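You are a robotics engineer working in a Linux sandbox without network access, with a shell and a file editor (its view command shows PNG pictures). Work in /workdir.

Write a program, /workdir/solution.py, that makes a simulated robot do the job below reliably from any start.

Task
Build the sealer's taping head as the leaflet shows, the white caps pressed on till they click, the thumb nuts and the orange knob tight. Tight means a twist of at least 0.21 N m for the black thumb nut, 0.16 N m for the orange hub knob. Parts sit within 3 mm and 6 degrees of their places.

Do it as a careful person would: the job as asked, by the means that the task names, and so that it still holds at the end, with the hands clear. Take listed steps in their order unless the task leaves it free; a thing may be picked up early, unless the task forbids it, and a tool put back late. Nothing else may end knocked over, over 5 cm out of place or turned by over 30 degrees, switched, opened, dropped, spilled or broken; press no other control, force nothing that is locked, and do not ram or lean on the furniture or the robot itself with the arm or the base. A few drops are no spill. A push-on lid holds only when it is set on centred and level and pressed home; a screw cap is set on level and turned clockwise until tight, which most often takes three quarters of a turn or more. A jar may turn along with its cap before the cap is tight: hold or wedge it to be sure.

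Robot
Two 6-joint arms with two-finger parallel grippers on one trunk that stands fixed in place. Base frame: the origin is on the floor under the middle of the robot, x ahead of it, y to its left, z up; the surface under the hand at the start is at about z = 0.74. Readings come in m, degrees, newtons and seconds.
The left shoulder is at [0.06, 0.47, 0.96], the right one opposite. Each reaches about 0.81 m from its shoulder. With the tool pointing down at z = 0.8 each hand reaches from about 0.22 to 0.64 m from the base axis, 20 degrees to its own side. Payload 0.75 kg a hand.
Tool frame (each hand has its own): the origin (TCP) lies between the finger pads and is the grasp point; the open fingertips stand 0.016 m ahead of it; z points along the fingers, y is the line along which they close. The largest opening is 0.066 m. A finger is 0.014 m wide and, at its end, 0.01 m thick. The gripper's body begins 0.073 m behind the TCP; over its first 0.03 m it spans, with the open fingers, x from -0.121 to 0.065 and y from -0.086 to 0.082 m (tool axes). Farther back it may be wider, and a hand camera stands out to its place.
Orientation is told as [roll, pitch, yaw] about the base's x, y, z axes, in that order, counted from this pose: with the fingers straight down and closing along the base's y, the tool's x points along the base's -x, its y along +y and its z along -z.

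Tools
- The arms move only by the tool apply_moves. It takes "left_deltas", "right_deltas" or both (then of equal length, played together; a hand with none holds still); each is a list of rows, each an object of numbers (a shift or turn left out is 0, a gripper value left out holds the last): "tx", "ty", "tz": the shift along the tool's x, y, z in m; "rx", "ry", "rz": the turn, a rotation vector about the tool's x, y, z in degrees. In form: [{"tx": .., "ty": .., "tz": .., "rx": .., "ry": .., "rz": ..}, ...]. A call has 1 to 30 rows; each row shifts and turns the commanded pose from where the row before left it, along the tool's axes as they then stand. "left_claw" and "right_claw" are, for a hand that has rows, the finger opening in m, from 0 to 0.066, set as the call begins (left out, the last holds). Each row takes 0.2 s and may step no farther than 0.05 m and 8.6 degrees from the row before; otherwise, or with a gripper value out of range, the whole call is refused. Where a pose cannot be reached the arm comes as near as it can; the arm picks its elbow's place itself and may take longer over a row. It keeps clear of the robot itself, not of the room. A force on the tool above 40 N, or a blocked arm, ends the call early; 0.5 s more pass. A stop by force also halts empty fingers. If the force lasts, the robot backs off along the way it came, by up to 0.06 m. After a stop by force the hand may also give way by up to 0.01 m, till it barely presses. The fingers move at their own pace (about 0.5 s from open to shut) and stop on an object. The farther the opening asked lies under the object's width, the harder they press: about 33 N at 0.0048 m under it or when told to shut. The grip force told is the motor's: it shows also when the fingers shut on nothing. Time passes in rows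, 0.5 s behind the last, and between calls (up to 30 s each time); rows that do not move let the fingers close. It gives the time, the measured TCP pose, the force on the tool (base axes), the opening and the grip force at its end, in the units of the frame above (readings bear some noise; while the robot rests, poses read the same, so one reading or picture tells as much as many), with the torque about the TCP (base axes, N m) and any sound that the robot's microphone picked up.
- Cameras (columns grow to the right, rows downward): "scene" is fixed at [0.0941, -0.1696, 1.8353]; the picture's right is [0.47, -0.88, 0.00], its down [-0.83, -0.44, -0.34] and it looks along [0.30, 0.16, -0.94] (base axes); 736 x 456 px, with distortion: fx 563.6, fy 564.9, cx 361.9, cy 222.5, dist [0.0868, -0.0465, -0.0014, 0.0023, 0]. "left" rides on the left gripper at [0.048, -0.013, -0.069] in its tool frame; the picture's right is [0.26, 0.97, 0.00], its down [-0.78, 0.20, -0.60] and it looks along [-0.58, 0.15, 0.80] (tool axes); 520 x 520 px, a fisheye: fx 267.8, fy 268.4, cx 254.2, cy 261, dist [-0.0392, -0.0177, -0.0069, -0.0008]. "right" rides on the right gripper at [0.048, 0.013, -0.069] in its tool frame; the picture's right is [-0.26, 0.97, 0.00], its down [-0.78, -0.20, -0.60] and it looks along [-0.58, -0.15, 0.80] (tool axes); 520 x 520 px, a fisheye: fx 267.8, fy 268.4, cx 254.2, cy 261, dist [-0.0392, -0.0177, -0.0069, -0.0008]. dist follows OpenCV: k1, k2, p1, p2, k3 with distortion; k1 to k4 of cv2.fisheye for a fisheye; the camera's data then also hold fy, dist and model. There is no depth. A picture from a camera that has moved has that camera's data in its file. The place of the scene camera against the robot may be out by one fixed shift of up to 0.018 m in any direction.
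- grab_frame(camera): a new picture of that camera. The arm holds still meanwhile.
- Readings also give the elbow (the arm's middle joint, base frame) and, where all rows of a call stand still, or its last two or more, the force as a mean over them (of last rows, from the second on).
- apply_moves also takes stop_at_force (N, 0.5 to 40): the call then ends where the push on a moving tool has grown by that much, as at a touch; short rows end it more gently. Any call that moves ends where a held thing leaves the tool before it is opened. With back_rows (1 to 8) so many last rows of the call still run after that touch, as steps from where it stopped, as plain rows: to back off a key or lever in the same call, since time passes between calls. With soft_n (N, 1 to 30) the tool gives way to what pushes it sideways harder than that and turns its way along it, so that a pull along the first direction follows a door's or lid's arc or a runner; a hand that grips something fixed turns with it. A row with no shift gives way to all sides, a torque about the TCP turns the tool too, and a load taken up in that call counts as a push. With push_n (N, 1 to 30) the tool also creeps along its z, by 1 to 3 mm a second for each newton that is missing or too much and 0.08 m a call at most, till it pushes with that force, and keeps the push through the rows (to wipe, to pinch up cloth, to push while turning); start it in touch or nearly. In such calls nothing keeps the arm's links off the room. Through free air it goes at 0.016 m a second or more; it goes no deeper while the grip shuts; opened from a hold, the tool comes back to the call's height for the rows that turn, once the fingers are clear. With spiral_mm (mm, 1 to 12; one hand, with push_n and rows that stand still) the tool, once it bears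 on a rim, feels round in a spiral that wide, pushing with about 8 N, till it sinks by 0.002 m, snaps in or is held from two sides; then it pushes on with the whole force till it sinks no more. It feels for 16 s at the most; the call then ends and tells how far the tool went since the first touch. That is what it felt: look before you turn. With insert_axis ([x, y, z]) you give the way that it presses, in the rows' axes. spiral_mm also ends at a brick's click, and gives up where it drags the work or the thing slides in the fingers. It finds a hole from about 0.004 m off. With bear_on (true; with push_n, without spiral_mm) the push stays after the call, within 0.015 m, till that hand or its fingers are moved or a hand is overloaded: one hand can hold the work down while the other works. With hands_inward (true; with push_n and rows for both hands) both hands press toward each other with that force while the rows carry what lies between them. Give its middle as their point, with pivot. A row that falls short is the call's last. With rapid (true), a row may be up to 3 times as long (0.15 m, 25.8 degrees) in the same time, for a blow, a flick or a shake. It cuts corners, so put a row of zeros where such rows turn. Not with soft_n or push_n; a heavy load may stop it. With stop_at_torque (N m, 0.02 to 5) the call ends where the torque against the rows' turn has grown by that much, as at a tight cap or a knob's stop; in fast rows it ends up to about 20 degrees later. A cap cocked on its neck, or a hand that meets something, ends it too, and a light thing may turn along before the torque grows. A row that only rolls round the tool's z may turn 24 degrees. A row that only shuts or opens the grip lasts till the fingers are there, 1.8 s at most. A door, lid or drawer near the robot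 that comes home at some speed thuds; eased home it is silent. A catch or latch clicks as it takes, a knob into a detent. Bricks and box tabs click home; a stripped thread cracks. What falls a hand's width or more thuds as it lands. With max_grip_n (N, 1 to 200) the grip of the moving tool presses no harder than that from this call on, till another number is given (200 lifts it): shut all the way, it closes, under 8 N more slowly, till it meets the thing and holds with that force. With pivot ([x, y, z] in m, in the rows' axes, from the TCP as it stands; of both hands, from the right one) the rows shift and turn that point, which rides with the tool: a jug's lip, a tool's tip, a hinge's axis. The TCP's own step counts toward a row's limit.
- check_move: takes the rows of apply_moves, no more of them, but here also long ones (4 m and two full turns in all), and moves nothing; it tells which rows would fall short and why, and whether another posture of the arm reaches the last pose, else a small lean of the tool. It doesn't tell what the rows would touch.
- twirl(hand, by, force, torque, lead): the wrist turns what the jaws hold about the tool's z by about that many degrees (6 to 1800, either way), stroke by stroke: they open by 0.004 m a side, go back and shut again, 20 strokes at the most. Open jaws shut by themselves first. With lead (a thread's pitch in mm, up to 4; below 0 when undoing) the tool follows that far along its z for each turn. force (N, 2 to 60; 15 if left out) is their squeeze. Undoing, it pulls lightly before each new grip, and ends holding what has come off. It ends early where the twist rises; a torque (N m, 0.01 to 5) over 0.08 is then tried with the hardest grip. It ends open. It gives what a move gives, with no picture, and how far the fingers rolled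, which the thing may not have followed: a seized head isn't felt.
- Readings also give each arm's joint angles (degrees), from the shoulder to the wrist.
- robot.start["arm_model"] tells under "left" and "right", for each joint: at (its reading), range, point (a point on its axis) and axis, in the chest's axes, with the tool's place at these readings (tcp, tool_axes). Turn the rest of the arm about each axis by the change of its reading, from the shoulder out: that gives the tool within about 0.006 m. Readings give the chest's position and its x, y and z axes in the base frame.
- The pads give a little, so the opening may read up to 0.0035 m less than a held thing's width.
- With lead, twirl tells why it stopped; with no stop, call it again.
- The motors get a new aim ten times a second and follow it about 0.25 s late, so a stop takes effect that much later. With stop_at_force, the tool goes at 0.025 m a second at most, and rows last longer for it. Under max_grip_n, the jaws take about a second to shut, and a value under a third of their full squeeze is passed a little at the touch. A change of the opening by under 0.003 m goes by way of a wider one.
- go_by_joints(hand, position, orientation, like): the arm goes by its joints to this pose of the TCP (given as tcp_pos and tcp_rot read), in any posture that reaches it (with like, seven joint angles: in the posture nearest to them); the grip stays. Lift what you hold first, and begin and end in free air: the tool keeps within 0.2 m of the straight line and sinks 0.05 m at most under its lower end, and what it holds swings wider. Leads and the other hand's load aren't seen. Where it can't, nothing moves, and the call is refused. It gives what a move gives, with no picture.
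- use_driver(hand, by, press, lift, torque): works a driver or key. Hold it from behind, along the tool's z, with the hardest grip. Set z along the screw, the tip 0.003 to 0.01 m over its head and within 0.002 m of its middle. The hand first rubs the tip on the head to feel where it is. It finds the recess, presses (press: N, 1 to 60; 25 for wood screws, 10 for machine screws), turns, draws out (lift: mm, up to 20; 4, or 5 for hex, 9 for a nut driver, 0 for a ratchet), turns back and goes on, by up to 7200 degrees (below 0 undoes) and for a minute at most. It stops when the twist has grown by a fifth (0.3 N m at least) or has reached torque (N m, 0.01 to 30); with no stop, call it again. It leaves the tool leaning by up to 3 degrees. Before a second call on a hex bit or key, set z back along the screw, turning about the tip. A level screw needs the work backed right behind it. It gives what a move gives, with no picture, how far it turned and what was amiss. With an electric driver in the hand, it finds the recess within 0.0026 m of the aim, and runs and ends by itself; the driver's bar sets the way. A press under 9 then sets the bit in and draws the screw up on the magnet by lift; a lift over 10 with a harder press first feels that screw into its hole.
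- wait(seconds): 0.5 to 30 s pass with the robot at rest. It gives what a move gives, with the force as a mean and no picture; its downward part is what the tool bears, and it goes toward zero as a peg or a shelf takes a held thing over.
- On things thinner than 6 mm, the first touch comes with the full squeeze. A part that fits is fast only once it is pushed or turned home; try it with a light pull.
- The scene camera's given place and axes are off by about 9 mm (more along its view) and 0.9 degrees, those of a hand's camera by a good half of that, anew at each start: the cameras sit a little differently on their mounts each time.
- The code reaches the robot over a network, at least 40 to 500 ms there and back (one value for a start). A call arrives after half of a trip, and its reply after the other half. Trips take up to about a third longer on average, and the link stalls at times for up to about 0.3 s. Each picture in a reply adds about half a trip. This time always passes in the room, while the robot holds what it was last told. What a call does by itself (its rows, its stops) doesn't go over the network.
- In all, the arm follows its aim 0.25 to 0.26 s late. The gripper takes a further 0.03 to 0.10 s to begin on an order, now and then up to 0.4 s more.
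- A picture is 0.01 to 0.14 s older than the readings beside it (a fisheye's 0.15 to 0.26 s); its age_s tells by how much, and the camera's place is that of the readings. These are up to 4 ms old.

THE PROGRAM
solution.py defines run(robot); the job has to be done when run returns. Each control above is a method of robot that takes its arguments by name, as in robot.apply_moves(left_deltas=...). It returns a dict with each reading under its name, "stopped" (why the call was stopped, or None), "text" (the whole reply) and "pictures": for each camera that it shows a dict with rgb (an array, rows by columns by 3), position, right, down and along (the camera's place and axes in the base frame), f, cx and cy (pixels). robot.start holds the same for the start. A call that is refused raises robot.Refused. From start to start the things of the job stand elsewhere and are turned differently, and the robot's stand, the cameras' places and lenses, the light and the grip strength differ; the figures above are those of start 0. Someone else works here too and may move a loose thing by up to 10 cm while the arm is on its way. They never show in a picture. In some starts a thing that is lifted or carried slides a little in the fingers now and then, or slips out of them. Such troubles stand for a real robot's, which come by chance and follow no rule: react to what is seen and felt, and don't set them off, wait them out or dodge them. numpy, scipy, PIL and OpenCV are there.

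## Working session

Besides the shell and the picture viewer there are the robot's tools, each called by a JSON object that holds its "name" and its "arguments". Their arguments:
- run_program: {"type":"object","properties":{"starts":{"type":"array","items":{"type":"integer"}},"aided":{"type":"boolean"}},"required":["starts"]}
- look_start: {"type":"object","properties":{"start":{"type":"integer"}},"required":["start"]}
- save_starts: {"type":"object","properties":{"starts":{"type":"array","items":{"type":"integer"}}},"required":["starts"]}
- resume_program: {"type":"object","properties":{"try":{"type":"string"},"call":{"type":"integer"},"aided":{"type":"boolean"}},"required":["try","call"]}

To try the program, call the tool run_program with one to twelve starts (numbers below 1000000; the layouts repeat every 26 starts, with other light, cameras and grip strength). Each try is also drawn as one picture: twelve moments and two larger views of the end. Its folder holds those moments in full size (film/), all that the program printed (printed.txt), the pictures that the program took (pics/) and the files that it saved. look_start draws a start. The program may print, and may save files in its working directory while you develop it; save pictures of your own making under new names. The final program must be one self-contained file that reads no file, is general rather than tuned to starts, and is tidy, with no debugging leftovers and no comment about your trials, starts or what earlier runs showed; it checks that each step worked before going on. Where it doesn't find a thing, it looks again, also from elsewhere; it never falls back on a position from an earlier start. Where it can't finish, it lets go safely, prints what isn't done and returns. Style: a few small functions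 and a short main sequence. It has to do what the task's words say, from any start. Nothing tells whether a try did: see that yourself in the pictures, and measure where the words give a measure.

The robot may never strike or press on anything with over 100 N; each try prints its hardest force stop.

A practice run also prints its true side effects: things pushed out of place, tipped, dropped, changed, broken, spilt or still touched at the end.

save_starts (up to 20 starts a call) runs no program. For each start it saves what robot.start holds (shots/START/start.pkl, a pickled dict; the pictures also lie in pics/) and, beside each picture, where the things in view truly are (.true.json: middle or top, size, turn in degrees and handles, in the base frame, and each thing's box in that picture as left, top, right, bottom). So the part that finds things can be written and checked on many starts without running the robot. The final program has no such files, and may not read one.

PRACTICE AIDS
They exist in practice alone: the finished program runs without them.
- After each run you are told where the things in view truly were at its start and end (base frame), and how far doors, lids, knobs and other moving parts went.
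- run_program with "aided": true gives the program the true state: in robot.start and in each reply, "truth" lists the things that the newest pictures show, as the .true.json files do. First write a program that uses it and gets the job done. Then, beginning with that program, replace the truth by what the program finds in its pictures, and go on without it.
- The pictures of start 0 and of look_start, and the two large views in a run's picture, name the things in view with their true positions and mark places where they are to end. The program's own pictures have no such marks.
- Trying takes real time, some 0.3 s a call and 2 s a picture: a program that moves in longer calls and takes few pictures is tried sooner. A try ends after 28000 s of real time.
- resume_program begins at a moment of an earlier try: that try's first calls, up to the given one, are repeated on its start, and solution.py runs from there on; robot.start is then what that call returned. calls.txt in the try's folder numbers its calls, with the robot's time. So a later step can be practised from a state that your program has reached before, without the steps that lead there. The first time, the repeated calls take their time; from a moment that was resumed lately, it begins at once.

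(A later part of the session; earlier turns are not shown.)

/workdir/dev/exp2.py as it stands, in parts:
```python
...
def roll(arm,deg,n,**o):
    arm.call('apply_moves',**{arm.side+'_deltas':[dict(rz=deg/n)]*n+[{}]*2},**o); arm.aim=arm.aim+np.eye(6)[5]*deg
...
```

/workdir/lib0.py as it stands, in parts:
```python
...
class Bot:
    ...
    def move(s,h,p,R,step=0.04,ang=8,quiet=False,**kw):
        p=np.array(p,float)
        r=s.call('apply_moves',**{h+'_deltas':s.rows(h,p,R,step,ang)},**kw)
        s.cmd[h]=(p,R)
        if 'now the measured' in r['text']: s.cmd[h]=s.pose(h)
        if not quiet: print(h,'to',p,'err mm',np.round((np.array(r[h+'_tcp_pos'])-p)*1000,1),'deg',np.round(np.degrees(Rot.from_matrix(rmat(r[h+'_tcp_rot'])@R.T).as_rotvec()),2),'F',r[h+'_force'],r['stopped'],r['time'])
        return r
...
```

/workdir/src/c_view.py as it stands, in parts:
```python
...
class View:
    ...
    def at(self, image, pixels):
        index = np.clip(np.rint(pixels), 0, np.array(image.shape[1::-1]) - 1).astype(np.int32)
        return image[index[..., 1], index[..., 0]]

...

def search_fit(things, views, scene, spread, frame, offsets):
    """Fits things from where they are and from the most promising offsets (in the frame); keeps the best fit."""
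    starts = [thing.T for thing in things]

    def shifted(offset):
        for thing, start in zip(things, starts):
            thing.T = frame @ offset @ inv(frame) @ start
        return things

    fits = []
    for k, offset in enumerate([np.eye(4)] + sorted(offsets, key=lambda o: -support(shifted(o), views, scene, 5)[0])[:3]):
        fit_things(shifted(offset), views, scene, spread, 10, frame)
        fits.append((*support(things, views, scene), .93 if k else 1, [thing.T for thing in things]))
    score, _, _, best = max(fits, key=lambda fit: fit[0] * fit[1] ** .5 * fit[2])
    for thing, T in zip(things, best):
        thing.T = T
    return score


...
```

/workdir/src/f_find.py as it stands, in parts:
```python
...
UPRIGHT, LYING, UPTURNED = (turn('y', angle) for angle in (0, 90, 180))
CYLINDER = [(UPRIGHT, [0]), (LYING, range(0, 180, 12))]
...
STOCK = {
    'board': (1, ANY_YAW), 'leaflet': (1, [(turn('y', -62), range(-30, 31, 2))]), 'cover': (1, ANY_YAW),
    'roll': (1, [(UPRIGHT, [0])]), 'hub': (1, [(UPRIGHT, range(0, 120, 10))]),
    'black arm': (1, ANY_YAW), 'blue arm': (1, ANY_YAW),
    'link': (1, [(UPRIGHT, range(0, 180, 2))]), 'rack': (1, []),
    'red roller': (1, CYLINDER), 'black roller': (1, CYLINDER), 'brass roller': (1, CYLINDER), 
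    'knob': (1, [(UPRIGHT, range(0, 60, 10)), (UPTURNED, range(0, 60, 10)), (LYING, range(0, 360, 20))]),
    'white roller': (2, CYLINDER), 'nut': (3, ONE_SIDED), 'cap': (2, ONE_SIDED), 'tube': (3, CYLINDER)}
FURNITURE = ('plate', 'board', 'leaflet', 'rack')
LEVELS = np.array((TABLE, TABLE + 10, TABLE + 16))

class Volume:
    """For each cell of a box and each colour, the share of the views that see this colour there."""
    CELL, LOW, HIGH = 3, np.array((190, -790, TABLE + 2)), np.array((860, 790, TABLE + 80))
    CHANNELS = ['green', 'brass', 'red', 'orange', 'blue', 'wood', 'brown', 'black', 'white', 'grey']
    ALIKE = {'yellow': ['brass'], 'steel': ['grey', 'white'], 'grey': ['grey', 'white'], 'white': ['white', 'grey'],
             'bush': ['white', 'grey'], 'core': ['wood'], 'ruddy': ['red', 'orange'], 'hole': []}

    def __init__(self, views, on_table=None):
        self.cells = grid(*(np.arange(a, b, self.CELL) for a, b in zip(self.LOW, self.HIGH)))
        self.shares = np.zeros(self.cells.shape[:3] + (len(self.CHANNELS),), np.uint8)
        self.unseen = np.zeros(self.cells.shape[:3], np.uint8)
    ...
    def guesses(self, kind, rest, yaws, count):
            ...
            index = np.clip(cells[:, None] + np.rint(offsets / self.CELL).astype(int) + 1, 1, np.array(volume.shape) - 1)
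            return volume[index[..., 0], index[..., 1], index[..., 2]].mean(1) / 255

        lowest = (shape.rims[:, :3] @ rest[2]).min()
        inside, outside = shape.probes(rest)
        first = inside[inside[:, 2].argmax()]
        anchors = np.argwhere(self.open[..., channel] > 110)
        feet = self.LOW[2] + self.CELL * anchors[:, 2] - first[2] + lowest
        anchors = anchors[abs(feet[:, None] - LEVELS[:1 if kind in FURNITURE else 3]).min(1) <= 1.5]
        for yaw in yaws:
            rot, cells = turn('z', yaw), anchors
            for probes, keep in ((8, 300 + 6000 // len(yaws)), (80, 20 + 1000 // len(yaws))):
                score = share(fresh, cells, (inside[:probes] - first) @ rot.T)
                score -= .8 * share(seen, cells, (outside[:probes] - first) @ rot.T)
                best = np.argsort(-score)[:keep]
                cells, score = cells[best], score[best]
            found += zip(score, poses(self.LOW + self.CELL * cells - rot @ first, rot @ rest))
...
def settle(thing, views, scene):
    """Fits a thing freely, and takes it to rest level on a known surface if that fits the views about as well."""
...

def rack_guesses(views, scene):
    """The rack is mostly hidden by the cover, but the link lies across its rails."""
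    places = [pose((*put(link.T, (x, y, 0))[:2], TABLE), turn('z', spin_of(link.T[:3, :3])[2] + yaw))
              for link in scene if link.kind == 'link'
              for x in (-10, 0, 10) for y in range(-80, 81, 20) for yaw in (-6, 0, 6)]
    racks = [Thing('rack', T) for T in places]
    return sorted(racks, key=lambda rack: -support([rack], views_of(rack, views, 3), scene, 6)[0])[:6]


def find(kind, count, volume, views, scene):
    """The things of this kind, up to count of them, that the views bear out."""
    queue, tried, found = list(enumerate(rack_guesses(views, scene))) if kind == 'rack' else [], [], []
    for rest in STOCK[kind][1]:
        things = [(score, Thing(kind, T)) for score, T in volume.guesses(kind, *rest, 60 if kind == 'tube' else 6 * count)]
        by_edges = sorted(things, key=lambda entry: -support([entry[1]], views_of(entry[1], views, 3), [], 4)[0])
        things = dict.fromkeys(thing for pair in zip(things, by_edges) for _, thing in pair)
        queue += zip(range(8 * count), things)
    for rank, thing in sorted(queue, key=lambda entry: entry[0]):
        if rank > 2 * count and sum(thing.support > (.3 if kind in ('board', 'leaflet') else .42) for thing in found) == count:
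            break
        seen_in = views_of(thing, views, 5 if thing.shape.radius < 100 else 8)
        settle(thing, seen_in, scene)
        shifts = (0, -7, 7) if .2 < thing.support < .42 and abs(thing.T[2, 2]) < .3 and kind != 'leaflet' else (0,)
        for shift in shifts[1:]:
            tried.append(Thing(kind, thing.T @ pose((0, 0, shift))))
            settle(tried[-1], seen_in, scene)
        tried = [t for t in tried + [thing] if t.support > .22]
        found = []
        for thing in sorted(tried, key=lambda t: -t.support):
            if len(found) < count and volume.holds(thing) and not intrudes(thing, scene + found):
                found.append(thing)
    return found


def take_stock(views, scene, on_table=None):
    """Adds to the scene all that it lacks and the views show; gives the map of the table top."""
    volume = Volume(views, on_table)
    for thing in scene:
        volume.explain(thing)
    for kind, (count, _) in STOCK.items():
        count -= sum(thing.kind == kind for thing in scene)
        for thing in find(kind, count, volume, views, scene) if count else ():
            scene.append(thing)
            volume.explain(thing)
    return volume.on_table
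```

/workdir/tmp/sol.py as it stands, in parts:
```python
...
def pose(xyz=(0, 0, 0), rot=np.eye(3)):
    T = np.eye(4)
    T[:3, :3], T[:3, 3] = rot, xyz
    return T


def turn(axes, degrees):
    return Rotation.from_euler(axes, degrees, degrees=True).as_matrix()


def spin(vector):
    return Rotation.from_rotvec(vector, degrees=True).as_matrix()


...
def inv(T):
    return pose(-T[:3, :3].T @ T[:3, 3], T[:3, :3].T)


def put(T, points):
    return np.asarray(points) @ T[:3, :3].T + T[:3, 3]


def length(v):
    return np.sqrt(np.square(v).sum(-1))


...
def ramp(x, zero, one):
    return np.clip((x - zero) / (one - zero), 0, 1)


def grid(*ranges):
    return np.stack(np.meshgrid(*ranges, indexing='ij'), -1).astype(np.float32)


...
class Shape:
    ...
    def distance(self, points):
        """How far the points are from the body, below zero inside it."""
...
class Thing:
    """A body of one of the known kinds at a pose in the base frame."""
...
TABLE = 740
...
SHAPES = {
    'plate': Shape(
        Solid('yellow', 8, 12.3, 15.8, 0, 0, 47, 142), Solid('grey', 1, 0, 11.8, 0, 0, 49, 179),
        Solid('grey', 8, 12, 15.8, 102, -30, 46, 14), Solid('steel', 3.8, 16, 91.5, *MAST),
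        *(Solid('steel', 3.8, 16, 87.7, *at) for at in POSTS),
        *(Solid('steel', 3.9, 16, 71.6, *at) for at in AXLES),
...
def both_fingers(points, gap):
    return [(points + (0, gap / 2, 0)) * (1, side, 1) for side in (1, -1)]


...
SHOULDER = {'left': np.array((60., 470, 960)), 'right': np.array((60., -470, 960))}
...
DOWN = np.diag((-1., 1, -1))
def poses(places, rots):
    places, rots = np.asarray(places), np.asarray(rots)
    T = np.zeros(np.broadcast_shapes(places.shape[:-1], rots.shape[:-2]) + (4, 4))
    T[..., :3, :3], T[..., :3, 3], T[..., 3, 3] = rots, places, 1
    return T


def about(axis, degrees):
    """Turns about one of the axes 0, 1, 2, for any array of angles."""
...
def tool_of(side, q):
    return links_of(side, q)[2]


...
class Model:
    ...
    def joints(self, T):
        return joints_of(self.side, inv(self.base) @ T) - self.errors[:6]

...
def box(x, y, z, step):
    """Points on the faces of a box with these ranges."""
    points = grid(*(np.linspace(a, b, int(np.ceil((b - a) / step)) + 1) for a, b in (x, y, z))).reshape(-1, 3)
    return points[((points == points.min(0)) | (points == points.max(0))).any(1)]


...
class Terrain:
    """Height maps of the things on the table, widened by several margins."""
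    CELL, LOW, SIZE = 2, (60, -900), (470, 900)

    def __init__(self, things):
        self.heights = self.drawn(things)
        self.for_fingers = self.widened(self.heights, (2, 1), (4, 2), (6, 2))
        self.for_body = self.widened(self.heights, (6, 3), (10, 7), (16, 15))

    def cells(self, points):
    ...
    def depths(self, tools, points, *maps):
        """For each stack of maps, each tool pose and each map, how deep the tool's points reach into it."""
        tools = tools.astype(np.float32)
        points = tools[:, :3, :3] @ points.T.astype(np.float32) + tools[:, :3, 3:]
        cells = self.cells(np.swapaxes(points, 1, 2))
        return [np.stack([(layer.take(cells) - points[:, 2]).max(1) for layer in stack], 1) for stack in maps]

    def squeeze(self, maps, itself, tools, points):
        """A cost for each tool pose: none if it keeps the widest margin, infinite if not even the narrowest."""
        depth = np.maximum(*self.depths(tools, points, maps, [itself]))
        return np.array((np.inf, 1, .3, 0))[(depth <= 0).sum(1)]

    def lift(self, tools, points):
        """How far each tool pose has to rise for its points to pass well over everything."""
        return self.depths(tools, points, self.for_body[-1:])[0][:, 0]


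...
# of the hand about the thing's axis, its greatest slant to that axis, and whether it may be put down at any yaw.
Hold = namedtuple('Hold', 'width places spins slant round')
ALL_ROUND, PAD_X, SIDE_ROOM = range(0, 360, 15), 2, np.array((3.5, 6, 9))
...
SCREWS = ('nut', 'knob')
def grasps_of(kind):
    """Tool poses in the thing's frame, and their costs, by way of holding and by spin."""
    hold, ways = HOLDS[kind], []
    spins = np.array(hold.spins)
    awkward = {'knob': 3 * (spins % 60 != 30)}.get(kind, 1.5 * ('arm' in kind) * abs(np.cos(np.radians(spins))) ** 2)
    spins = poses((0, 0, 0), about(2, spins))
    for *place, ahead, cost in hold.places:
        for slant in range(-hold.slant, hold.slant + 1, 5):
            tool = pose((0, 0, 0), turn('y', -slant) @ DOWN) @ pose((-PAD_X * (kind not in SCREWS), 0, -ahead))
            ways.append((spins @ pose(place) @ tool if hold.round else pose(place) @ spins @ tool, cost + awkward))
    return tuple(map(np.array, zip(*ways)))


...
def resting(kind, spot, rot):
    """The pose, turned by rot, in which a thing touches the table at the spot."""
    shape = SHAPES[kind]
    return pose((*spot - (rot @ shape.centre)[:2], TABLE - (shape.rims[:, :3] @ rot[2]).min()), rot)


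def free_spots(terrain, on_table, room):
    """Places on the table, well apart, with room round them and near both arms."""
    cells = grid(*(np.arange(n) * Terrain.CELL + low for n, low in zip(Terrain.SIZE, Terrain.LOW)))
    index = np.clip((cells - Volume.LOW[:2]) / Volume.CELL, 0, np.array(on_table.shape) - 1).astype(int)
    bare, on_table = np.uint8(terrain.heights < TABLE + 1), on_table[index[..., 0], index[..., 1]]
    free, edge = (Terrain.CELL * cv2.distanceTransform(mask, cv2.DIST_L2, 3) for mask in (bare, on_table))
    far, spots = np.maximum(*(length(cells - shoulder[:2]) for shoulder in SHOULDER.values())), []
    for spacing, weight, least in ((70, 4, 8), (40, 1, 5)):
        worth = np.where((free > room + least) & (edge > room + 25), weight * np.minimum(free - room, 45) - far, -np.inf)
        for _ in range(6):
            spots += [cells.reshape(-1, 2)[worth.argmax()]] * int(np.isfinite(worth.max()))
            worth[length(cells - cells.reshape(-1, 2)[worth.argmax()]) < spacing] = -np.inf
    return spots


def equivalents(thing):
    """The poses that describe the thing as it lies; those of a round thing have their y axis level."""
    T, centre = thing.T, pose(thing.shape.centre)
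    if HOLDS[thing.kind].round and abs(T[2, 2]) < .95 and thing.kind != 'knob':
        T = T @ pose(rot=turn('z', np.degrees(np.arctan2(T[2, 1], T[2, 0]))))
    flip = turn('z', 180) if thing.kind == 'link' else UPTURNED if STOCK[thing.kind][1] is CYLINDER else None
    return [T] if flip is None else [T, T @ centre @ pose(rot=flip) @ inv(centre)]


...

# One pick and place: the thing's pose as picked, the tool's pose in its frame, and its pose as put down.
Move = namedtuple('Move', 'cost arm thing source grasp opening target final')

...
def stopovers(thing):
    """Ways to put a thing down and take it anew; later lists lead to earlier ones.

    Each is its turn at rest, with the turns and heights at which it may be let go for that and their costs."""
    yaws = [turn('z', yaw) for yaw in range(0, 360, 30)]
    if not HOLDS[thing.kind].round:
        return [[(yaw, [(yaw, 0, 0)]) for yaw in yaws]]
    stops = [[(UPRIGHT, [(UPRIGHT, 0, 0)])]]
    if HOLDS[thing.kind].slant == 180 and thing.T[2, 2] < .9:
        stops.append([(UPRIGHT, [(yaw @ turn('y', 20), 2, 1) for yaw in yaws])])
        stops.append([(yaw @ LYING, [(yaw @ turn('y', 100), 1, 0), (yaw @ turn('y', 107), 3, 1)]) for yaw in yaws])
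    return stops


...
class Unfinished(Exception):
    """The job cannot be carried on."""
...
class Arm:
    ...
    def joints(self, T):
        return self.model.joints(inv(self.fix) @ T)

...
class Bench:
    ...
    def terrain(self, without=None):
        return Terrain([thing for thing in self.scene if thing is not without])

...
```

```bash
cd /workdir && cp -r src tmp/src_v12 && python3 - <<'E'
s=open('src/f_find.py').read()
s=s.replace("LEVELS = np.array((TABLE, TABLE + 10, TABLE + 16))","LEVELS = TABLE + np.array((0, 10, 16, 80))")
s=s.replace("np.array((860, 790, TABLE + 80))","np.array((860, 790, TABLE + 102))")
s=s.replace("LEVELS[:1 if kind in FURNITURE else 3]","LEVELS[:1 if kind in FURNITURE else 4 if kind in SCREWS else 3]")
s=s.replace("FURNITURE = ('plate', 'board', 'leaflet', 'rack')","FURNITURE, SCREWS = ('plate', 'board', 'leaflet', 'rack'), ('nut', 'knob')")
s=s.replace("""    'red roller': (1, CYLINDER), 'black roller': (1, CYLINDER), 'brass roller': (1, CYLINDER), 
""","""    'red roller': (1, CYLINDER), 'black roller': (1, CYLINDER), 'brass roller': (1, CYLINDER),
""")
s=s.replace('''def rack_guesses(''','''def credit(thing, scene, phantoms):
    """The thing's support, less if it is small and rests on nothing known or was found wanting there before."""
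    points = put(thing.T, thing.shape.skin[::len(thing.shape.skin) // 150]) - (0, 0, 3)
    floats = thing.shape.radius < 45 and points[:, 2].min() > TABLE + 1 and all(
        other.shape.distance(put(inv(other.T), points)).min() > 1 for other in scene)
    doubts = sum(other.kind == thing.kind and length(other.centre - thing.centre) < 10 for other in phantoms)
    return thing.support * .7 ** (floats + doubts)


def rack_guesses(''')
s=s.replace("def find(kind, count, volume, views, scene):","def find(kind, count, volume, views, scene, phantoms):")
s=s.replace('''        shifts = (0, -7, 7) if .2 < thing.support < .42 and abs(thing.T[2, 2]) < .3 and kind != 'leaflet' else (0,)
        for shift in shifts[1:]:
            tried.append(Thing(kind, thing.T @ pose((0, 0, shift))))
            settle(tried[-1], seen_in, scene)
        tried = [t for t in tried + [thing] if t.support > .22]
        found = []
''','''        fits = [thing]
        for shift in (-7, 7) if .2 < thing.support < .42 and abs(thing.T[2, 2]) < .3 and kind != 'leaflet' else ():
            fits.append(Thing(kind, thing.T @ pose((0, 0, shift))))
            settle(fits[-1], seen_in, scene)
        for fit in fits:
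            fit.support = credit(fit, scene, phantoms)
        tried, found = [t for t in tried + fits if t.support > .23], []
''')
s=s.replace("def take_stock(views, scene, on_table=None):","def take_stock(views, scene, on_table=None, phantoms=()):")
s=s.replace("find(kind, count, volume, views, scene) if count","find(kind, count, volume, views, scene, phantoms) if count")
open('src/f_find.py','w').write(s)
s=open('src/c_view.py').read()
s=s.replace('''def search_fit(things, views, scene, spread, frame, offsets):
    """Fits things from where they are and from the most promising offsets (in the frame); keeps the best fit."""''','''def search_fit(things, views, scene, spread, frame, offsets, doubt=.93):
    """Fits things from where they are and from the most promising offsets (in the frame); keeps the best fit."""''')
s=s.replace(".93 if k else 1","doubt if k else 1")
open('src/c_view.py','w').write(s)
E
cat > src/g_plan.py <<'E'


# ---------------------------------------------------------------- planning

def raised(T, height):
    return pose((0, 0, height)) @ T


def yaw_of(T):
    return np.degrees(np.arctan2(T[1, 0], T[0, 0]))


def box(x, y, z, step):
    """Points on the faces of a box with these ranges."""
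    points = grid(*(np.linspace(a, b, int(np.ceil((b - a) / step)) + 1) for a, b in (x, y, z))).reshape(-1, 3)
    return points[((points == points.min(0)) | (points == points.max(0))).any(1)]


BODY = np.vstack([box((-30, 25), (-80, 80), (-110, -73), 13), box((-121, -30), (-26, 26), (-130, -85), 14),
                  box((25, 65), (-24, 24), (-84, -64), 11), box((-33, 33), (-33, 33), (-230, -110), 22)])
FINGER_HULL = np.vstack([
    box((np.interp(z, (-54, -35, 0, 16), (-26, -19, -7, -6)), np.interp(z, (-54, -35, 0, 16), (28, 19, 12, 9))),
        (0, np.interp(z, (-54, -35, 0), (27, 23, 10))), (z, z), 5.1 if z > -20 else 9)
    for z in (16.3, 11, 5, -1, -8, -16, -25, -35, -48, -62)])


def finger_points(gap):
    return np.vstack(both_fingers(FINGER_HULL, gap))


class Terrain:
    """Height maps of the things on the table, widened by several margins."""
    CELL, LOW, SIZE = 2, (60, -900), (470, 900)

    def __init__(self, things):
        self.heights = self.drawn(things)
        self.for_fingers = self.widened(self.heights, (2, 1), (4, 2), (6, 2))
        self.for_body = self.widened(self.heights, (6, 3), (10, 7), (16, 15))

    def cells(self, points):
        row, column = (np.clip((points[..., k] - self.LOW[k]) / self.CELL, 0, self.SIZE[k] - 1).astype(np.int32) for k in (0, 1))
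        return row * self.SIZE[1] + column

    def drawn(self, things):
        heights = np.full(self.SIZE, TABLE, np.float32)
        for thing in things:
            points = put(thing.T, thing.shape.skin).astype(np.float32)
            np.maximum.at(heights.ravel(), self.cells(points), points[:, 2])
        return heights

    def widened(self, heights, *margins):
        discs = (cv2.getStructuringElement(cv2.MORPH_ELLIPSE, (2 * wide // self.CELL + 1,) * 2) for wide, _ in margins)
        return [cv2.dilate(heights, disc) + high for disc, (_, high) in zip(discs, margins)]

    def depths(self, tools, points, *maps):
        """For each stack of maps, each tool pose and each map, how deep the tool's points reach into it."""
        tools = tools.astype(np.float32)
        points = tools[:, :3, :3] @ points.T.astype(np.float32) + tools[:, :3, 3:]
        cells = self.cells(np.swapaxes(points, 1, 2))
        return [np.stack([(layer.take(cells) - points[:, 2]).max(1) for layer in stack], 1) for stack in maps]

    def squeeze(self, maps, itself, tools, points):
        """A cost for each tool pose: none if it keeps the widest margin, infinite if not even the narrowest."""
        depth = np.maximum(*self.depths(tools, points, maps, [itself]))
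        return np.array((np.inf, 1, .3, 0))[(depth <= 0).sum(1)]

    def lift(self, tools, points):
        """How far each tool pose has to rise for its points to pass well over everything."""
        return self.depths(tools, points, self.for_body[-1:])[0][:, 0]


# How a kind is held: its width, the places (x, y, z) with how far ahead of the TCP each lies and a cost, the turns
# of the hand about the thing's axis, its greatest slant to that axis, and whether it may be put down at any yaw.
Hold = namedtuple('Hold', 'width places spins slant round')
ALL_ROUND, PAD_X, SIDE_ROOM = range(0, 360, 15), 2, np.array((3.5, 6, 9))


def cylinder_hold(width, top):
    return Hold(width, [(0, 0, top - down, ahead, cost) for down, ahead, cost in (
        (18, 0, 0), (10, 0, .15), (2, 0, .5), (14, 6, .3), (14, 10, .5), (14, 13, .8), (5, 11, 1.2))], ALL_ROUND, 80, True)


def head_hold(width, middle):
    return Hold(width, [(0, 0, middle + up, ahead, cost) for up, ahead, cost in (
        (0, 6, 0), (0, 9, .15), (0, 12, .5), (2, 12, .8), (-2, 12, .8), (2, 14, 1.3), (-2, 14, 1.3))], ALL_ROUND, 180, True)


ARM_HOLD = Hold(21.8, [(0, 0, 46, 0, 0), (0, 0, 38, 0, .3)], ALL_ROUND, 60, False)
HOLDS = {
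    'black arm': ARM_HOLD, 'blue arm': ARM_HOLD,
    'link': Hold(17.8, [(x, 0, 4.4, ahead, abs(x) / 60 + ahead / 20) for x in range(-50, 51, 10) for ahead in (5, 9, 12)],
                 (0, 180), 50, False),
    'cover': Hold(21.8, [(10, 0, 24, 0, 0), (10, 0, 24, 4, .3)], ALL_ROUND, 50, False),
    'roll': Hold(24, [(0, side * 46, z, 0, cost) for side in (1, -1) for z, cost in ((38, 0), (43, .3), (47, .8))],
                 ALL_ROUND, 50, True),
    'hub': Hold(21.8, [(0, 0, 56, 8, 0), (0, 0, 56, 11, .3)], ALL_ROUND, 60, True),
    'red roller': cylinder_hold(48, 50), 'black roller': cylinder_hold(48, 50), 'brass roller': cylinder_hold(27.6, 53),
    'white roller': cylinder_hold(23.8, 54), 'tube': cylinder_hold(15.8, 60),
    'knob': head_hold(35.2, 13), 'nut': head_hold(27.2, 11), 'cap': head_hold(17.8, 6.5)}


def grasps_of(hold):
    """Tool poses in the thing's frame, and their costs, by way of holding and by spin."""
    spins, ways = poses((0, 0, 0), about(2, hold.spins)), []
    for *place, ahead, cost in hold.places:
        for slant in range(-hold.slant, hold.slant + 1, 5):
            tool = pose((0, 0, 0), turn('y', -slant) @ DOWN) @ pose((-PAD_X, 0, -ahead))
            ways.append((spins @ pose(place) @ tool if hold.round else pose(place) @ spins @ tool, np.full(len(spins), cost)))
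    return tuple(map(np.array, zip(*ways)))


LIMITS = np.array([(-120, 120), (-90, 69), (34, 170), (-110, 110), (12, 120), (-168, 168)])
TRUNK_EDGE, TRUNK_PROBES = (170, 825), np.array([(0, 0, 0), (0, 25, -80), (0, -25, -80), (-65, 0, -100), (0, 0, -150)])


def strain(arm, tools):
    """A cost for each tool pose that grows near the joints' limits and the trunk, and is infinite beyond them."""
    q = arm.model.joints(tools)
    room = np.minimum(q - LIMITS[:, 0], LIMITS[:, 1] - q)
    cost = np.where(room.min(-1) < 0, np.inf, .7 * (ramp(room, 18, 0) ** 2).sum(-1))
    near = np.isfinite(cost) & (tools[:, 0, 3] < 400)
    read = tool_of(arm.side, q[near])
    points = TRUNK_PROBES @ np.swapaxes(read[:, :3, :3], 1, 2) + read[:, None, :3, 3]
    gap = length(np.maximum(points[..., ::2] - TRUNK_EDGE, 0)).min(1)
    cost[near] += np.where(gap < 75, np.inf, ramp(gap, 95, 75))
    return cost


def grasp_costs(arms, terrain, thing, tools, lift, gaps, wanted=True):
    """For each arm and tool pose round the thing, the cost of coming down to it, and which of the gaps to open to."""
    tilt, skew = np.degrees(np.arccos(np.clip(-tools[..., 2, 2], -1, 1))), abs(tools[..., 2, 1])
    cost = np.where((tilt < 85) & (skew < .3) & wanted, (tilt / 45) ** 2 + 3 * skew, np.inf)
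    cost, opening = np.broadcast_to(cost, (len(arms), *tilt.shape)).copy(), np.zeros(tilt.shape)
    for arm, costs in zip(arms, cost):
        for height, weight in ((0, 1), (lift, .25)):
            possible = np.isfinite(costs)
            costs[possible] += weight * strain(arm, raised(tools[possible], height))
        for bad in arm.bad_poses:
            alike = ramp((tools[..., :3, :3] * bad[:3, :3]).sum((-1, -2)), 2.4, 3)
            costs += 1.2 * alike * (length(tools[..., :2, 3] - bad[:2, 3]) < 30)
    itself, gaps = terrain.drawn([thing]), np.array(gaps, float)
    possible = np.isfinite(cost).any(0)
    cost[:, possible] += terrain.squeeze(terrain.for_body, itself + 3, tools[possible], BODY)
    possible = np.isfinite(cost).any(0)
    fingers = [terrain.squeeze(terrain.for_fingers, itself, tools[possible], finger_points(gap)) for gap in gaps]
    fingers = np.maximum.accumulate(fingers) + (gaps[-1] - gaps[:, None]) / 18
    cost[:, possible] += fingers.min(0)
    opening[possible] = gaps[fingers.argmin(0)]
    return cost, opening


def resting(kind, spot, rot):
    """The pose, turned by rot, in which a thing touches the table at the spot."""
    shape = SHAPES[kind]
    return pose((*spot - (rot @ shape.centre)[:2], TABLE - (shape.rims[:, :3] @ rot[2]).min()), rot)


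def rest_of(T):
    """The turn at which a thing comes to rest when it is let go on the table at this pose."""
    if abs(T[2, 2]) < .7:
        return turn('z', np.degrees(np.arctan2(T[1, 2], T[0, 2]))) @ LYING
    return turn('z', yaw_of(T)) @ (UPRIGHT if T[2, 2] > 0 else turn('x', 180))


def free_spots(terrain, on_table, room):
    """Places on the table, well apart, with room round them and near both arms."""
    cells = grid(*(np.arange(n) * Terrain.CELL + low for n, low in zip(Terrain.SIZE, Terrain.LOW)))
    index = np.clip((cells - Volume.LOW[:2]) / Volume.CELL, 0, np.array(on_table.shape) - 1).astype(int)
    bare, on_table = np.uint8(terrain.heights < TABLE + 1), on_table[index[..., 0], index[..., 1]]
    free, edge = (Terrain.CELL * cv2.distanceTransform(mask, cv2.DIST_L2, 3) for mask in (bare, on_table))
    far, spots = np.maximum(*(length(cells - shoulder[:2]) for shoulder in SHOULDER.values())), []
    far += 3 * np.maximum(290 - cells[..., 0], 0)
    for spacing, weight, least in ((70, 5, 8), (40, 1, 5)):
        worth = np.where((free > room + least) & (edge > room + 25), weight * np.minimum(free - room, 50) - far, -np.inf)
        for _ in range(7):
            spots += [cells.reshape(-1, 2)[worth.argmax()]] * int(np.isfinite(worth.max()))
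            worth[length(cells - cells.reshape(-1, 2)[worth.argmax()]) < spacing] = -np.inf
    return spots


def equivalents(thing):
    """The poses that describe the thing as it lies; those of a round thing have their y axis level."""
    T, centre = thing.T, pose(thing.shape.centre)
    if HOLDS[thing.kind].round and abs(T[2, 2]) < .95 and thing.kind != 'knob':
        T = T @ pose(rot=turn('z', np.degrees(np.arctan2(T[2, 1], T[2, 0]))))
    flip = turn('z', 180) if thing.kind == 'link' else UPTURNED if STOCK[thing.kind][1] is CYLINDER else None
    return [T] if flip is None else [T, T @ centre @ pose(rot=flip) @ inv(centre)]


YAWS = [turn('z', yaw) for yaw in range(0, 360, 30)]


def stopovers(thing):
    """Ways to put a thing down and take it anew; later lists lead to earlier ones.

    Each is its turn at rest, with the turns and heights at which it may be let go for that and their costs."""
    if not HOLDS[thing.kind].round:
        return [[(yaw, [(yaw, 0, 0)]) for yaw in YAWS]]
    stops, upness = [[(UPRIGHT, [(UPRIGHT, 0, 0)])]], thing.T[2, 2]
    if STOCK[thing.kind][1] is CYLINDER and abs(upness) < .9:
        stops.append([(yaw @ LYING, [(yaw @ LYING, 0, 0)]) for yaw in YAWS])
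    if HOLDS[thing.kind].slant == 180 and upness < .9:
        stops.append([(UPRIGHT, [(yaw @ turn('y', 20), 2, 1) for yaw in YAWS])])
        stops.append([(yaw @ LYING, [(yaw @ turn('y', angle), drop, cost) for angle, drop, cost in (
            (90, 0, 0), (100, 1, .3), (107, 3, 1.3))]) for yaw in YAWS])
        stops += [[(UPTURNED, [(UPTURNED, 0, 0)])]] * int(upness < -.7)
    return stops


# One pick and place: the thing's pose as picked, the tool's pose in its frame, and its pose as put down.
Move = namedtuple('Move', 'cost arm thing source grasp opening target final')


class Planner:
    """Finds the cheapest ways to pick a thing up and put it elsewhere."""

    def __init__(self, arms, terrain, thing):
        self.arms, self.terrain, self.thing, self.hold = arms, terrain, thing, HOLDS[thing.kind]
        self.grasps, self.costs = grasps_of(self.hold)
        spins = np.array(self.hold.spins)
        self.costs += 3 * (spins % 60 != 30) * (thing.kind == 'knob') + 1.5 * np.cos(np.radians(spins)) ** 2 * ('arm' in thing.kind)
        self.sources = [(T, *self.taking(T)) for T in equivalents(thing)]
        self.effort = min(source[1].min() for source in self.sources)
        possible = np.isfinite([source[1] for source in self.sources]).any(0)
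        self.at_hand = possible.any(2, keepdims=True) if self.hold.round else possible

    def costs_at(self, T, lift, side_room, wanted):
        gaps = self.hold.width + 2 * side_room
        return grasp_costs(self.arms, self.terrain, Thing(self.thing.kind, T), T @ self.grasps, lift, gaps, wanted)

    def taking(self, T, wanted=True):
        cost, opening = self.costs_at(T, 30, SIDE_ROOM, wanted)
        return cost + self.costs, opening

    def leaving(self, T, lift, extra, wanted=True):
        """The cost of letting go at the pose for each grasp; for a round thing that of the best spin, and that spin."""
        cost = self.costs_at(T, lift, SIDE_ROOM[:1], wanted)[0] + extra
        return (cost.min(2, keepdims=True), cost.argmin(2)) if self.hold.round else (cost, None)

    def cheapest(self, ends):
        moves = [Move(np.inf, *[None] * 7)]
        for source, cost, opening in self.sources:
            for target, final, onward, spins in ends:
                arm, way, k = index = np.unravel_index(np.argmin(cost + onward), cost.shape)
                yaw = 0 if spins is None else self.hold.spins[spins[arm, way]] - self.hold.spins[k]
                moves.append(Move((cost + onward)[index], self.arms[arm], self.thing, source, self.grasps[way, k],
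                                  opening[way, k], target @ pose(rot=turn('z', yaw)), final))
        return min(moves, key=lambda move: move.cost)

    def onto(self, goal, entry, spots):
        """The first move on the way to the goal, by way of the spots where need be.

        Entry is how far the thing slides down a post there; it may be let go a little before it is down."""
        ends = [(raised(goal, drop), True, *self.leaving(raised(goal, drop), entry + 25 - drop, drop / 12))
                for drop in (0, 12, 24) if drop <= max(entry - 15, 0)]
        levels = stopovers(self.thing)
        for stops in levels if np.isfinite(self.effort) else ():
            onward = np.min([end[2] for end in ends], 0)
            if np.isinf(onward.min()) or self.cheapest(ends).cost < max(onward.min() + 2.5, 4):
                break
            for spot in spots:
                for rest, ways in stops:
                    rest_cost = (self.taking(resting(self.thing.kind, spot, rest), np.isfinite(onward))[0] + onward).min() + 2
                    for rot, drop, cost in ways if np.isfinite(rest_cost) else ():
                        target = raised(resting(self.thing.kind, spot, rot), drop)
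                        wanted = self.at_hand | (stops is not levels[-1])
                        ends.append((target, False, *self.leaving(target, 20, rest_cost + cost, wanted)))
        return self.cheapest(ends)

    def away(self, spots):
        """A move to one of the spots, upright if that is easy."""
        rests = [(UPRIGHT, 0)] * self.hold.round + [(yaw @ rest_of(self.thing.T), 1) for yaw in YAWS]
        targets = [(resting(self.thing.kind, spot, rot), cost + k / 10) for k, spot in enumerate(spots) for rot, cost in rests]
        return self.cheapest([(T, False, *self.leaving(T, 20, cost, self.at_hand)) for T, cost in targets])


def best_grasp(arms, terrain, thing, hold, gap):
    """The arm and the tool pose with which a thing is best gripped or touched where it is."""
    grasps, extra = grasps_of(hold)
    cost = grasp_costs(arms, terrain, thing, thing.T @ grasps, 30, [gap])[0] + extra
    if np.isinf(cost.min()):
        raise Unfinished(f'the hands cannot get at the {thing.kind}')
    arm, way, k = np.unravel_index(cost.argmin(), cost.shape)
    return arms[arm], thing.T @ grasps[way, k]


def best_stroke(arms, terrain, screw, hold, gap):
    """The arm and the tool poses, a spin apart, with which a screw is best turned clockwise in strokes."""
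    grasps, extra = grasps_of(hold)
    cost = grasp_costs(arms, terrain, screw, raised(screw.T @ grasps, -1), 25, [gap])[0] + extra
    counts = np.arange(1, 15)[:, None, None, None]
    cost = np.cumsum([np.roll(cost, k, -1) for k in range(len(counts))], 0) / counts + 12 / np.maximum(counts - 1.5, .01)
    if np.isinf(cost[2:].min()):
        raise Unfinished(f'the hands cannot turn the {screw.kind}')
    last, arm, way, k = np.unravel_index(cost.argmin(), cost.shape)
    return arms[arm], screw.T @ grasps[way, (k - np.arange(last + 1)) % len(hold.spins)]
E
```

```text
(no output)
```

```bash
cd /workdir; ls -la . src dev tmp | head -150; wc -l src/*.py dev/*.py; cat build.py
```

```text
.:
total 168
drwxr-xr-x  9 agent agent  4096 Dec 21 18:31 .
drwxr-xr-x 22 root  root   4096 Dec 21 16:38 ..
-rw-r--r--  1 agent agent   308 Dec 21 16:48 build.py
drwxr-xr-x  2 agent agent  4096 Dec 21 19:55 dev
-rw-r--r--  1 agent agent  1453 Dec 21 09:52 ex1.py
-rw-r--r--  1 agent agent   609 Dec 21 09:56 ex2.py
-rw-r--r--  1 agent agent  2713 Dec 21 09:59 ex3.py
-rw-r--r--  1 agent agent  1765 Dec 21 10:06 ex4.py
-rwxr-xr-x  1 agent agent   290 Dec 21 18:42 lg.sh
-rw-r--r--  1 agent agent  2989 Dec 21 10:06 lib0.py
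drwxr-xr-x  2 agent agent  4096 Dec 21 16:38 pics
drwxr-xr-x 51 agent agent  4096 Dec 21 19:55 runs
drwxr-xr-x 30 agent agent  4096 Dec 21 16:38 shots
-rw-r--r--  1 agent agent 95826 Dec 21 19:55 solution.py
drwxr-xr-x  2 agent agent  4096 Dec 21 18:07 src
drwxr-xr-x  3 agent agent  4096 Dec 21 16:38 start0
drwxr-xr-x  3 agent agent  4096 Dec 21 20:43 tmp

dev:
total 40
drwxr-xr-x 2 agent agent 4096 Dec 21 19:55 .
drwxr-xr-x 9 agent agent 4096 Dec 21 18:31 ..
-rw-r--r-- 1 agent agent 3284 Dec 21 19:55 exp2.py
-rw-r--r-- 1 agent agent 7437 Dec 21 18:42 log.py
-rw-r--r-- 1 agent agent 1804 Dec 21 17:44 play1.py
-rw-r--r-- 1 agent agent 1766 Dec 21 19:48 probe1.py
-rw-r--r-- 1 agent agent 2317 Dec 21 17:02 survey1.py
-rw-r--r-- 1 agent agent  668 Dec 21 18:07 try1.py
-rw-r--r-- 1 agent agent  597 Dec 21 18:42 try2.py

src:
total 116
drwxr-xr-x 2 agent agent  4096 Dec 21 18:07 .
drwxr-xr-x 9 agent agent  4096 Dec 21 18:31 ..
-rw-r--r-- 1 agent agent  8885 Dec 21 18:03 a_base.py
-rw-r--r-- 1 agent agent  3442 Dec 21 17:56 b_parts.py
-rw-r--r-- 1 agent agent 11650 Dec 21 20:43 c_view.py
-rw-r--r-- 1 agent agent  2789 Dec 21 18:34 d_hand.py
-rw-r--r-- 1 agent agent  4747 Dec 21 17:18 e_kinematics.py
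-rw-r--r-- 1 agent agent 13146 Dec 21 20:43 f_find.py
-rw-r--r-- 1 agent agent 16081 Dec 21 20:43 g_plan.py
-rw-r--r-- 1 agent agent  9149 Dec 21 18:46 h_arm.py
-rw-r--r-- 1 agent agent  8549 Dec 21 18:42 i_bench.py
-rw-r--r-- 1 agent agent 11203 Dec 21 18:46 j_skills.py

tmp:
total 13492
drwxr-xr-x 3 agent agent    4096 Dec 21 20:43 .
drwxr-xr-x 9 agent agent    4096 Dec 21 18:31 ..
-rw-r--r-- 1 agent agent    2659 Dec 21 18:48 a.txt
-rw-r--r-- 1 agent agent 2527692 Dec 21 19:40 all.pkl
-rw-r--r-- 1 agent agent     636 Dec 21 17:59 b.txt
-rw-r--r-- 1 agent agent    2688 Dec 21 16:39 ba.py
-rw-r--r-- 1 agent agent    4266 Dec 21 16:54 ba2.py
-rw-r--r-- 1 agent agent    2052 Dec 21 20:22 base32.txt
-rw-r--r-- 1 agent agent  145423 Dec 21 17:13 c9a.pkl
-rw-r--r-- 1 agent agent  145423 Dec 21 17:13 c9b.pkl
-rw-r--r-- 1 agent agent    8945 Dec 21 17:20 cal13.pkl
-rw-r--r-- 1 agent agent    7819 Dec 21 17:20 cal14.pkl
-rw-r--r-- 1 agent agent    8945 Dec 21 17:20 cal16.pkl
-rw-r--r-- 1 agent agent    8945 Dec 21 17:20 cal17.pkl
-rw-r--r-- 1 agent agent    8382 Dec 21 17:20 cal18.pkl
-rw-r--r-- 1 agent agent    8945 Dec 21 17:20 cal19.pkl
-rw-r--r-- 1 agent agent    7819 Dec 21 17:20 cal20.pkl
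-rw-r--r-- 1 agent agent    8382 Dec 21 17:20 cal21.pkl
-rw-r--r-- 1 agent agent    8945 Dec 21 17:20 cal22.pkl
-rw-r--r-- 1 agent agent    8945 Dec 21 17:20 cal24.pkl
-rw-r--r-- 1 agent agent    8382 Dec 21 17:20 cal5.pkl
-rw-r--r-- 1 agent agent    8382 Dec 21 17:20 cal6.pkl
-rw-r--r-- 1 agent agent  143904 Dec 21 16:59 cams.pkl
-rw-r--r-- 1 agent agent 1450389 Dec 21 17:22 cols.pkl
-rw-r--r-- 1 agent agent    2178 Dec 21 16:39 core0.py
-rw-r--r-- 1 agent agent    5259 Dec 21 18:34 dv.py
-rw-r--r-- 1 agent agent    1853 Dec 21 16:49 fing.py
-rw-r--r-- 1 agent agent    3074 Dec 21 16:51 fing2.py
-rw-r--r-- 1 agent agent     931 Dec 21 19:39 fr.py
-rw-r--r-- 1 agent agent    2398 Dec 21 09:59 geo.py
-rw-r--r-- 1 agent agent   58464 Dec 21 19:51 keep.pkl
-rw-r--r-- 1 agent agent     663 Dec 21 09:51 kin.py
-rw-r--r-- 1 agent agent     831 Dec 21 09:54 lf.py
-rw-r--r-- 1 agent agent   19491 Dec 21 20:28 load.txt
-rw-r--r-- 1 agent agent  924731 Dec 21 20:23 m0.png
-rw-r--r-- 1 agent agent 2126878 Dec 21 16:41 m1.png
-rw-r--r-- 1 agent agent 3016904 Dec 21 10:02 m2.png
-rw-r--r-- 1 agent agent    2204 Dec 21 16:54 models0.py
-rw-r--r-- 1 agent agent    2841 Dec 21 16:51 mounts.pkl
-rw-r--r-- 1 agent agent 1280539 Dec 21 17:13 mv.pkl
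-rw-r--r-- 1 agent agent    2052 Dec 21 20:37 new32.txt
-rw-r--r-- 1 agent agent    1081 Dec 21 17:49 p1.py
-rw-r--r-- 1 agent agent     495 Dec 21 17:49 p2.py
-rw-r--r-- 1 agent agent    1355 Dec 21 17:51 p3.py
-rw-r--r-- 1 agent agent    1111 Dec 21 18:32 p4.py
-rw-r--r-- 1 agent agent    4224 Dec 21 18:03 scene13.pkl
-rw-r--r-- 1 agent agent    4224 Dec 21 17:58 scene14.pkl
-rw-r--r-- 1 agent agent    4224 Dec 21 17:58 scene16.pkl
-rw-r--r-- 1 agent agent    4224 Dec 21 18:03 scene17.pkl
-rw-r--r-- 1 agent agent    4224 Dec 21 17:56 scene18.pkl
-rw-r--r-- 1 agent agent    4224 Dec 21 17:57 scene19.pkl
-rw-r--r-- 1 agent agent    4224 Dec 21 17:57 scene20.pkl
-rw-r--r-- 1 agent agent    4224 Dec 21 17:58 scene21.pkl
-rw-r--r-- 1 agent agent    4224 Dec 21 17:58 scene22.pkl
-rw-r--r-- 1 agent agent    4224 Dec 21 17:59 scene24.pkl
-rw-r--r-- 1 agent agent    4224 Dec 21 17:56 scene5.pkl
-rw-r--r-- 1 agent agent    4224 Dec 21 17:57 scene6.pkl
-rw-r--r-- 1 agent agent 1388823 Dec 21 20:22 snapset.pkl
-rw-r--r-- 1 agent agent   85626 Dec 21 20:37 sol.py
drwxr-xr-x 2 agent agent    4096 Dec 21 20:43 src_v12
-rw-r--r-- 1 agent agent    1262 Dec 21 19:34 sv.py
-rw-r--r-- 1 agent agent    1426 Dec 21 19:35 sz.py
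-rw-r--r-- 1 agent agent     781 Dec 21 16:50 t1.py
-rw-r--r-- 1 agent agent    1167 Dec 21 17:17 t10.py
-rw-r--r-- 1 agent agent     522 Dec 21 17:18 t11.py
-rw-r--r-- 1 agent agent     595 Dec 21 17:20 t12.py
-rw-r--r-- 1 agent agent    1206 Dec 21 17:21 t13.py
-rw-r--r-- 1 agent agent    1273 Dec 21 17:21 t14.py
-rw-r--r-- 1 agent agent    1263 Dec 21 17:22 t15.py
-rw-r--r-- 1 agent agent     594 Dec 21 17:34 t16.py
-rw-r--r-- 1 agent agent     678 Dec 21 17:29 t17.py
-rw-r--r-- 1 agent agent    1219 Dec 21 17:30 t18.py
-rw-r--r-- 1 agent agent     705 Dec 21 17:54 t19.py
-rw-r--r-- 1 agent agent     582 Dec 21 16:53 t2.py
-rw-r--r-- 1 agent agent    2227 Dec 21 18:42 t20.py
-rw-r--r-- 1 agent agent     573 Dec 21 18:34 t21.py
-rw-r--r-- 1 agent agent    1767 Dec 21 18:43 t22.py
-rw-r--r-- 1 agent agent    2122 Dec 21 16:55 t3.py
-rw-r--r-- 1 agent agent     828 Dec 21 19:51 t30.py
-rw-r--r-- 1 agent agent    1253 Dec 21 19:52 t31.py
-rw-r--r-- 1 agent agent     875 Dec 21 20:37 t31b.py
-rw-r--r-- 1 agent agent    1485 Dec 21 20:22 t32.py
-rw-r--r-- 1 agent agent     489 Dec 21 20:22 t33.py
-rw-r--r-- 1 agent agent     334 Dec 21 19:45 t34.py
-rw-r--r-- 1 agent agent     359 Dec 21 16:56 t4.py
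-rw-r--r-- 1 agent agent    1085 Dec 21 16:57 t5.py
-rw-r--r-- 1 agent agent     673 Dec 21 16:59 t6.py
-rw-r--r-- 1 agent agent    2627 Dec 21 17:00 t7.py
-rw-r--r-- 1 agent agent    1094 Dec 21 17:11 t8.py
-rw-r--r-- 1 agent agent    3516 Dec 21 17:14 t9.py
-rw-r--r-- 1 agent agent    1107 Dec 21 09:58 truecam.py
-rw-r--r-- 1 agent agent     214 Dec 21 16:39 zoom.py
   185 src/a_base.py
    60 src/b_parts.py
   223 src/c_view.py
    60 src/d_hand.py
   103 src/e_kinematics.py
   217 src/f_find.py
   296 src/g_plan.py
   190 src/h_arm.py
   172 src/i_bench.py
   255 src/j_skills.py
    44 dev/exp2.py
    93 dev/log.py
    27 dev/play1.py
    24 dev/probe1.py
    34 dev/survey1.py
    12 dev/try1.py
    12 dev/try2.py
  2007 total
import glob,sys
src=''.join(open(f).read() for f in sorted(glob.glob('/workdir/src/*.py')))
open('/workdir/tmp/sol.py','w').write(src)
if len(sys.argv)>1:
    extra=''.join('\n\n'+open('/workdir/dev/'+a+'.py').read() for a in sys.argv[1:] if a!='final')
    open('/workdir/solution.py','w').write(src+extra)
```

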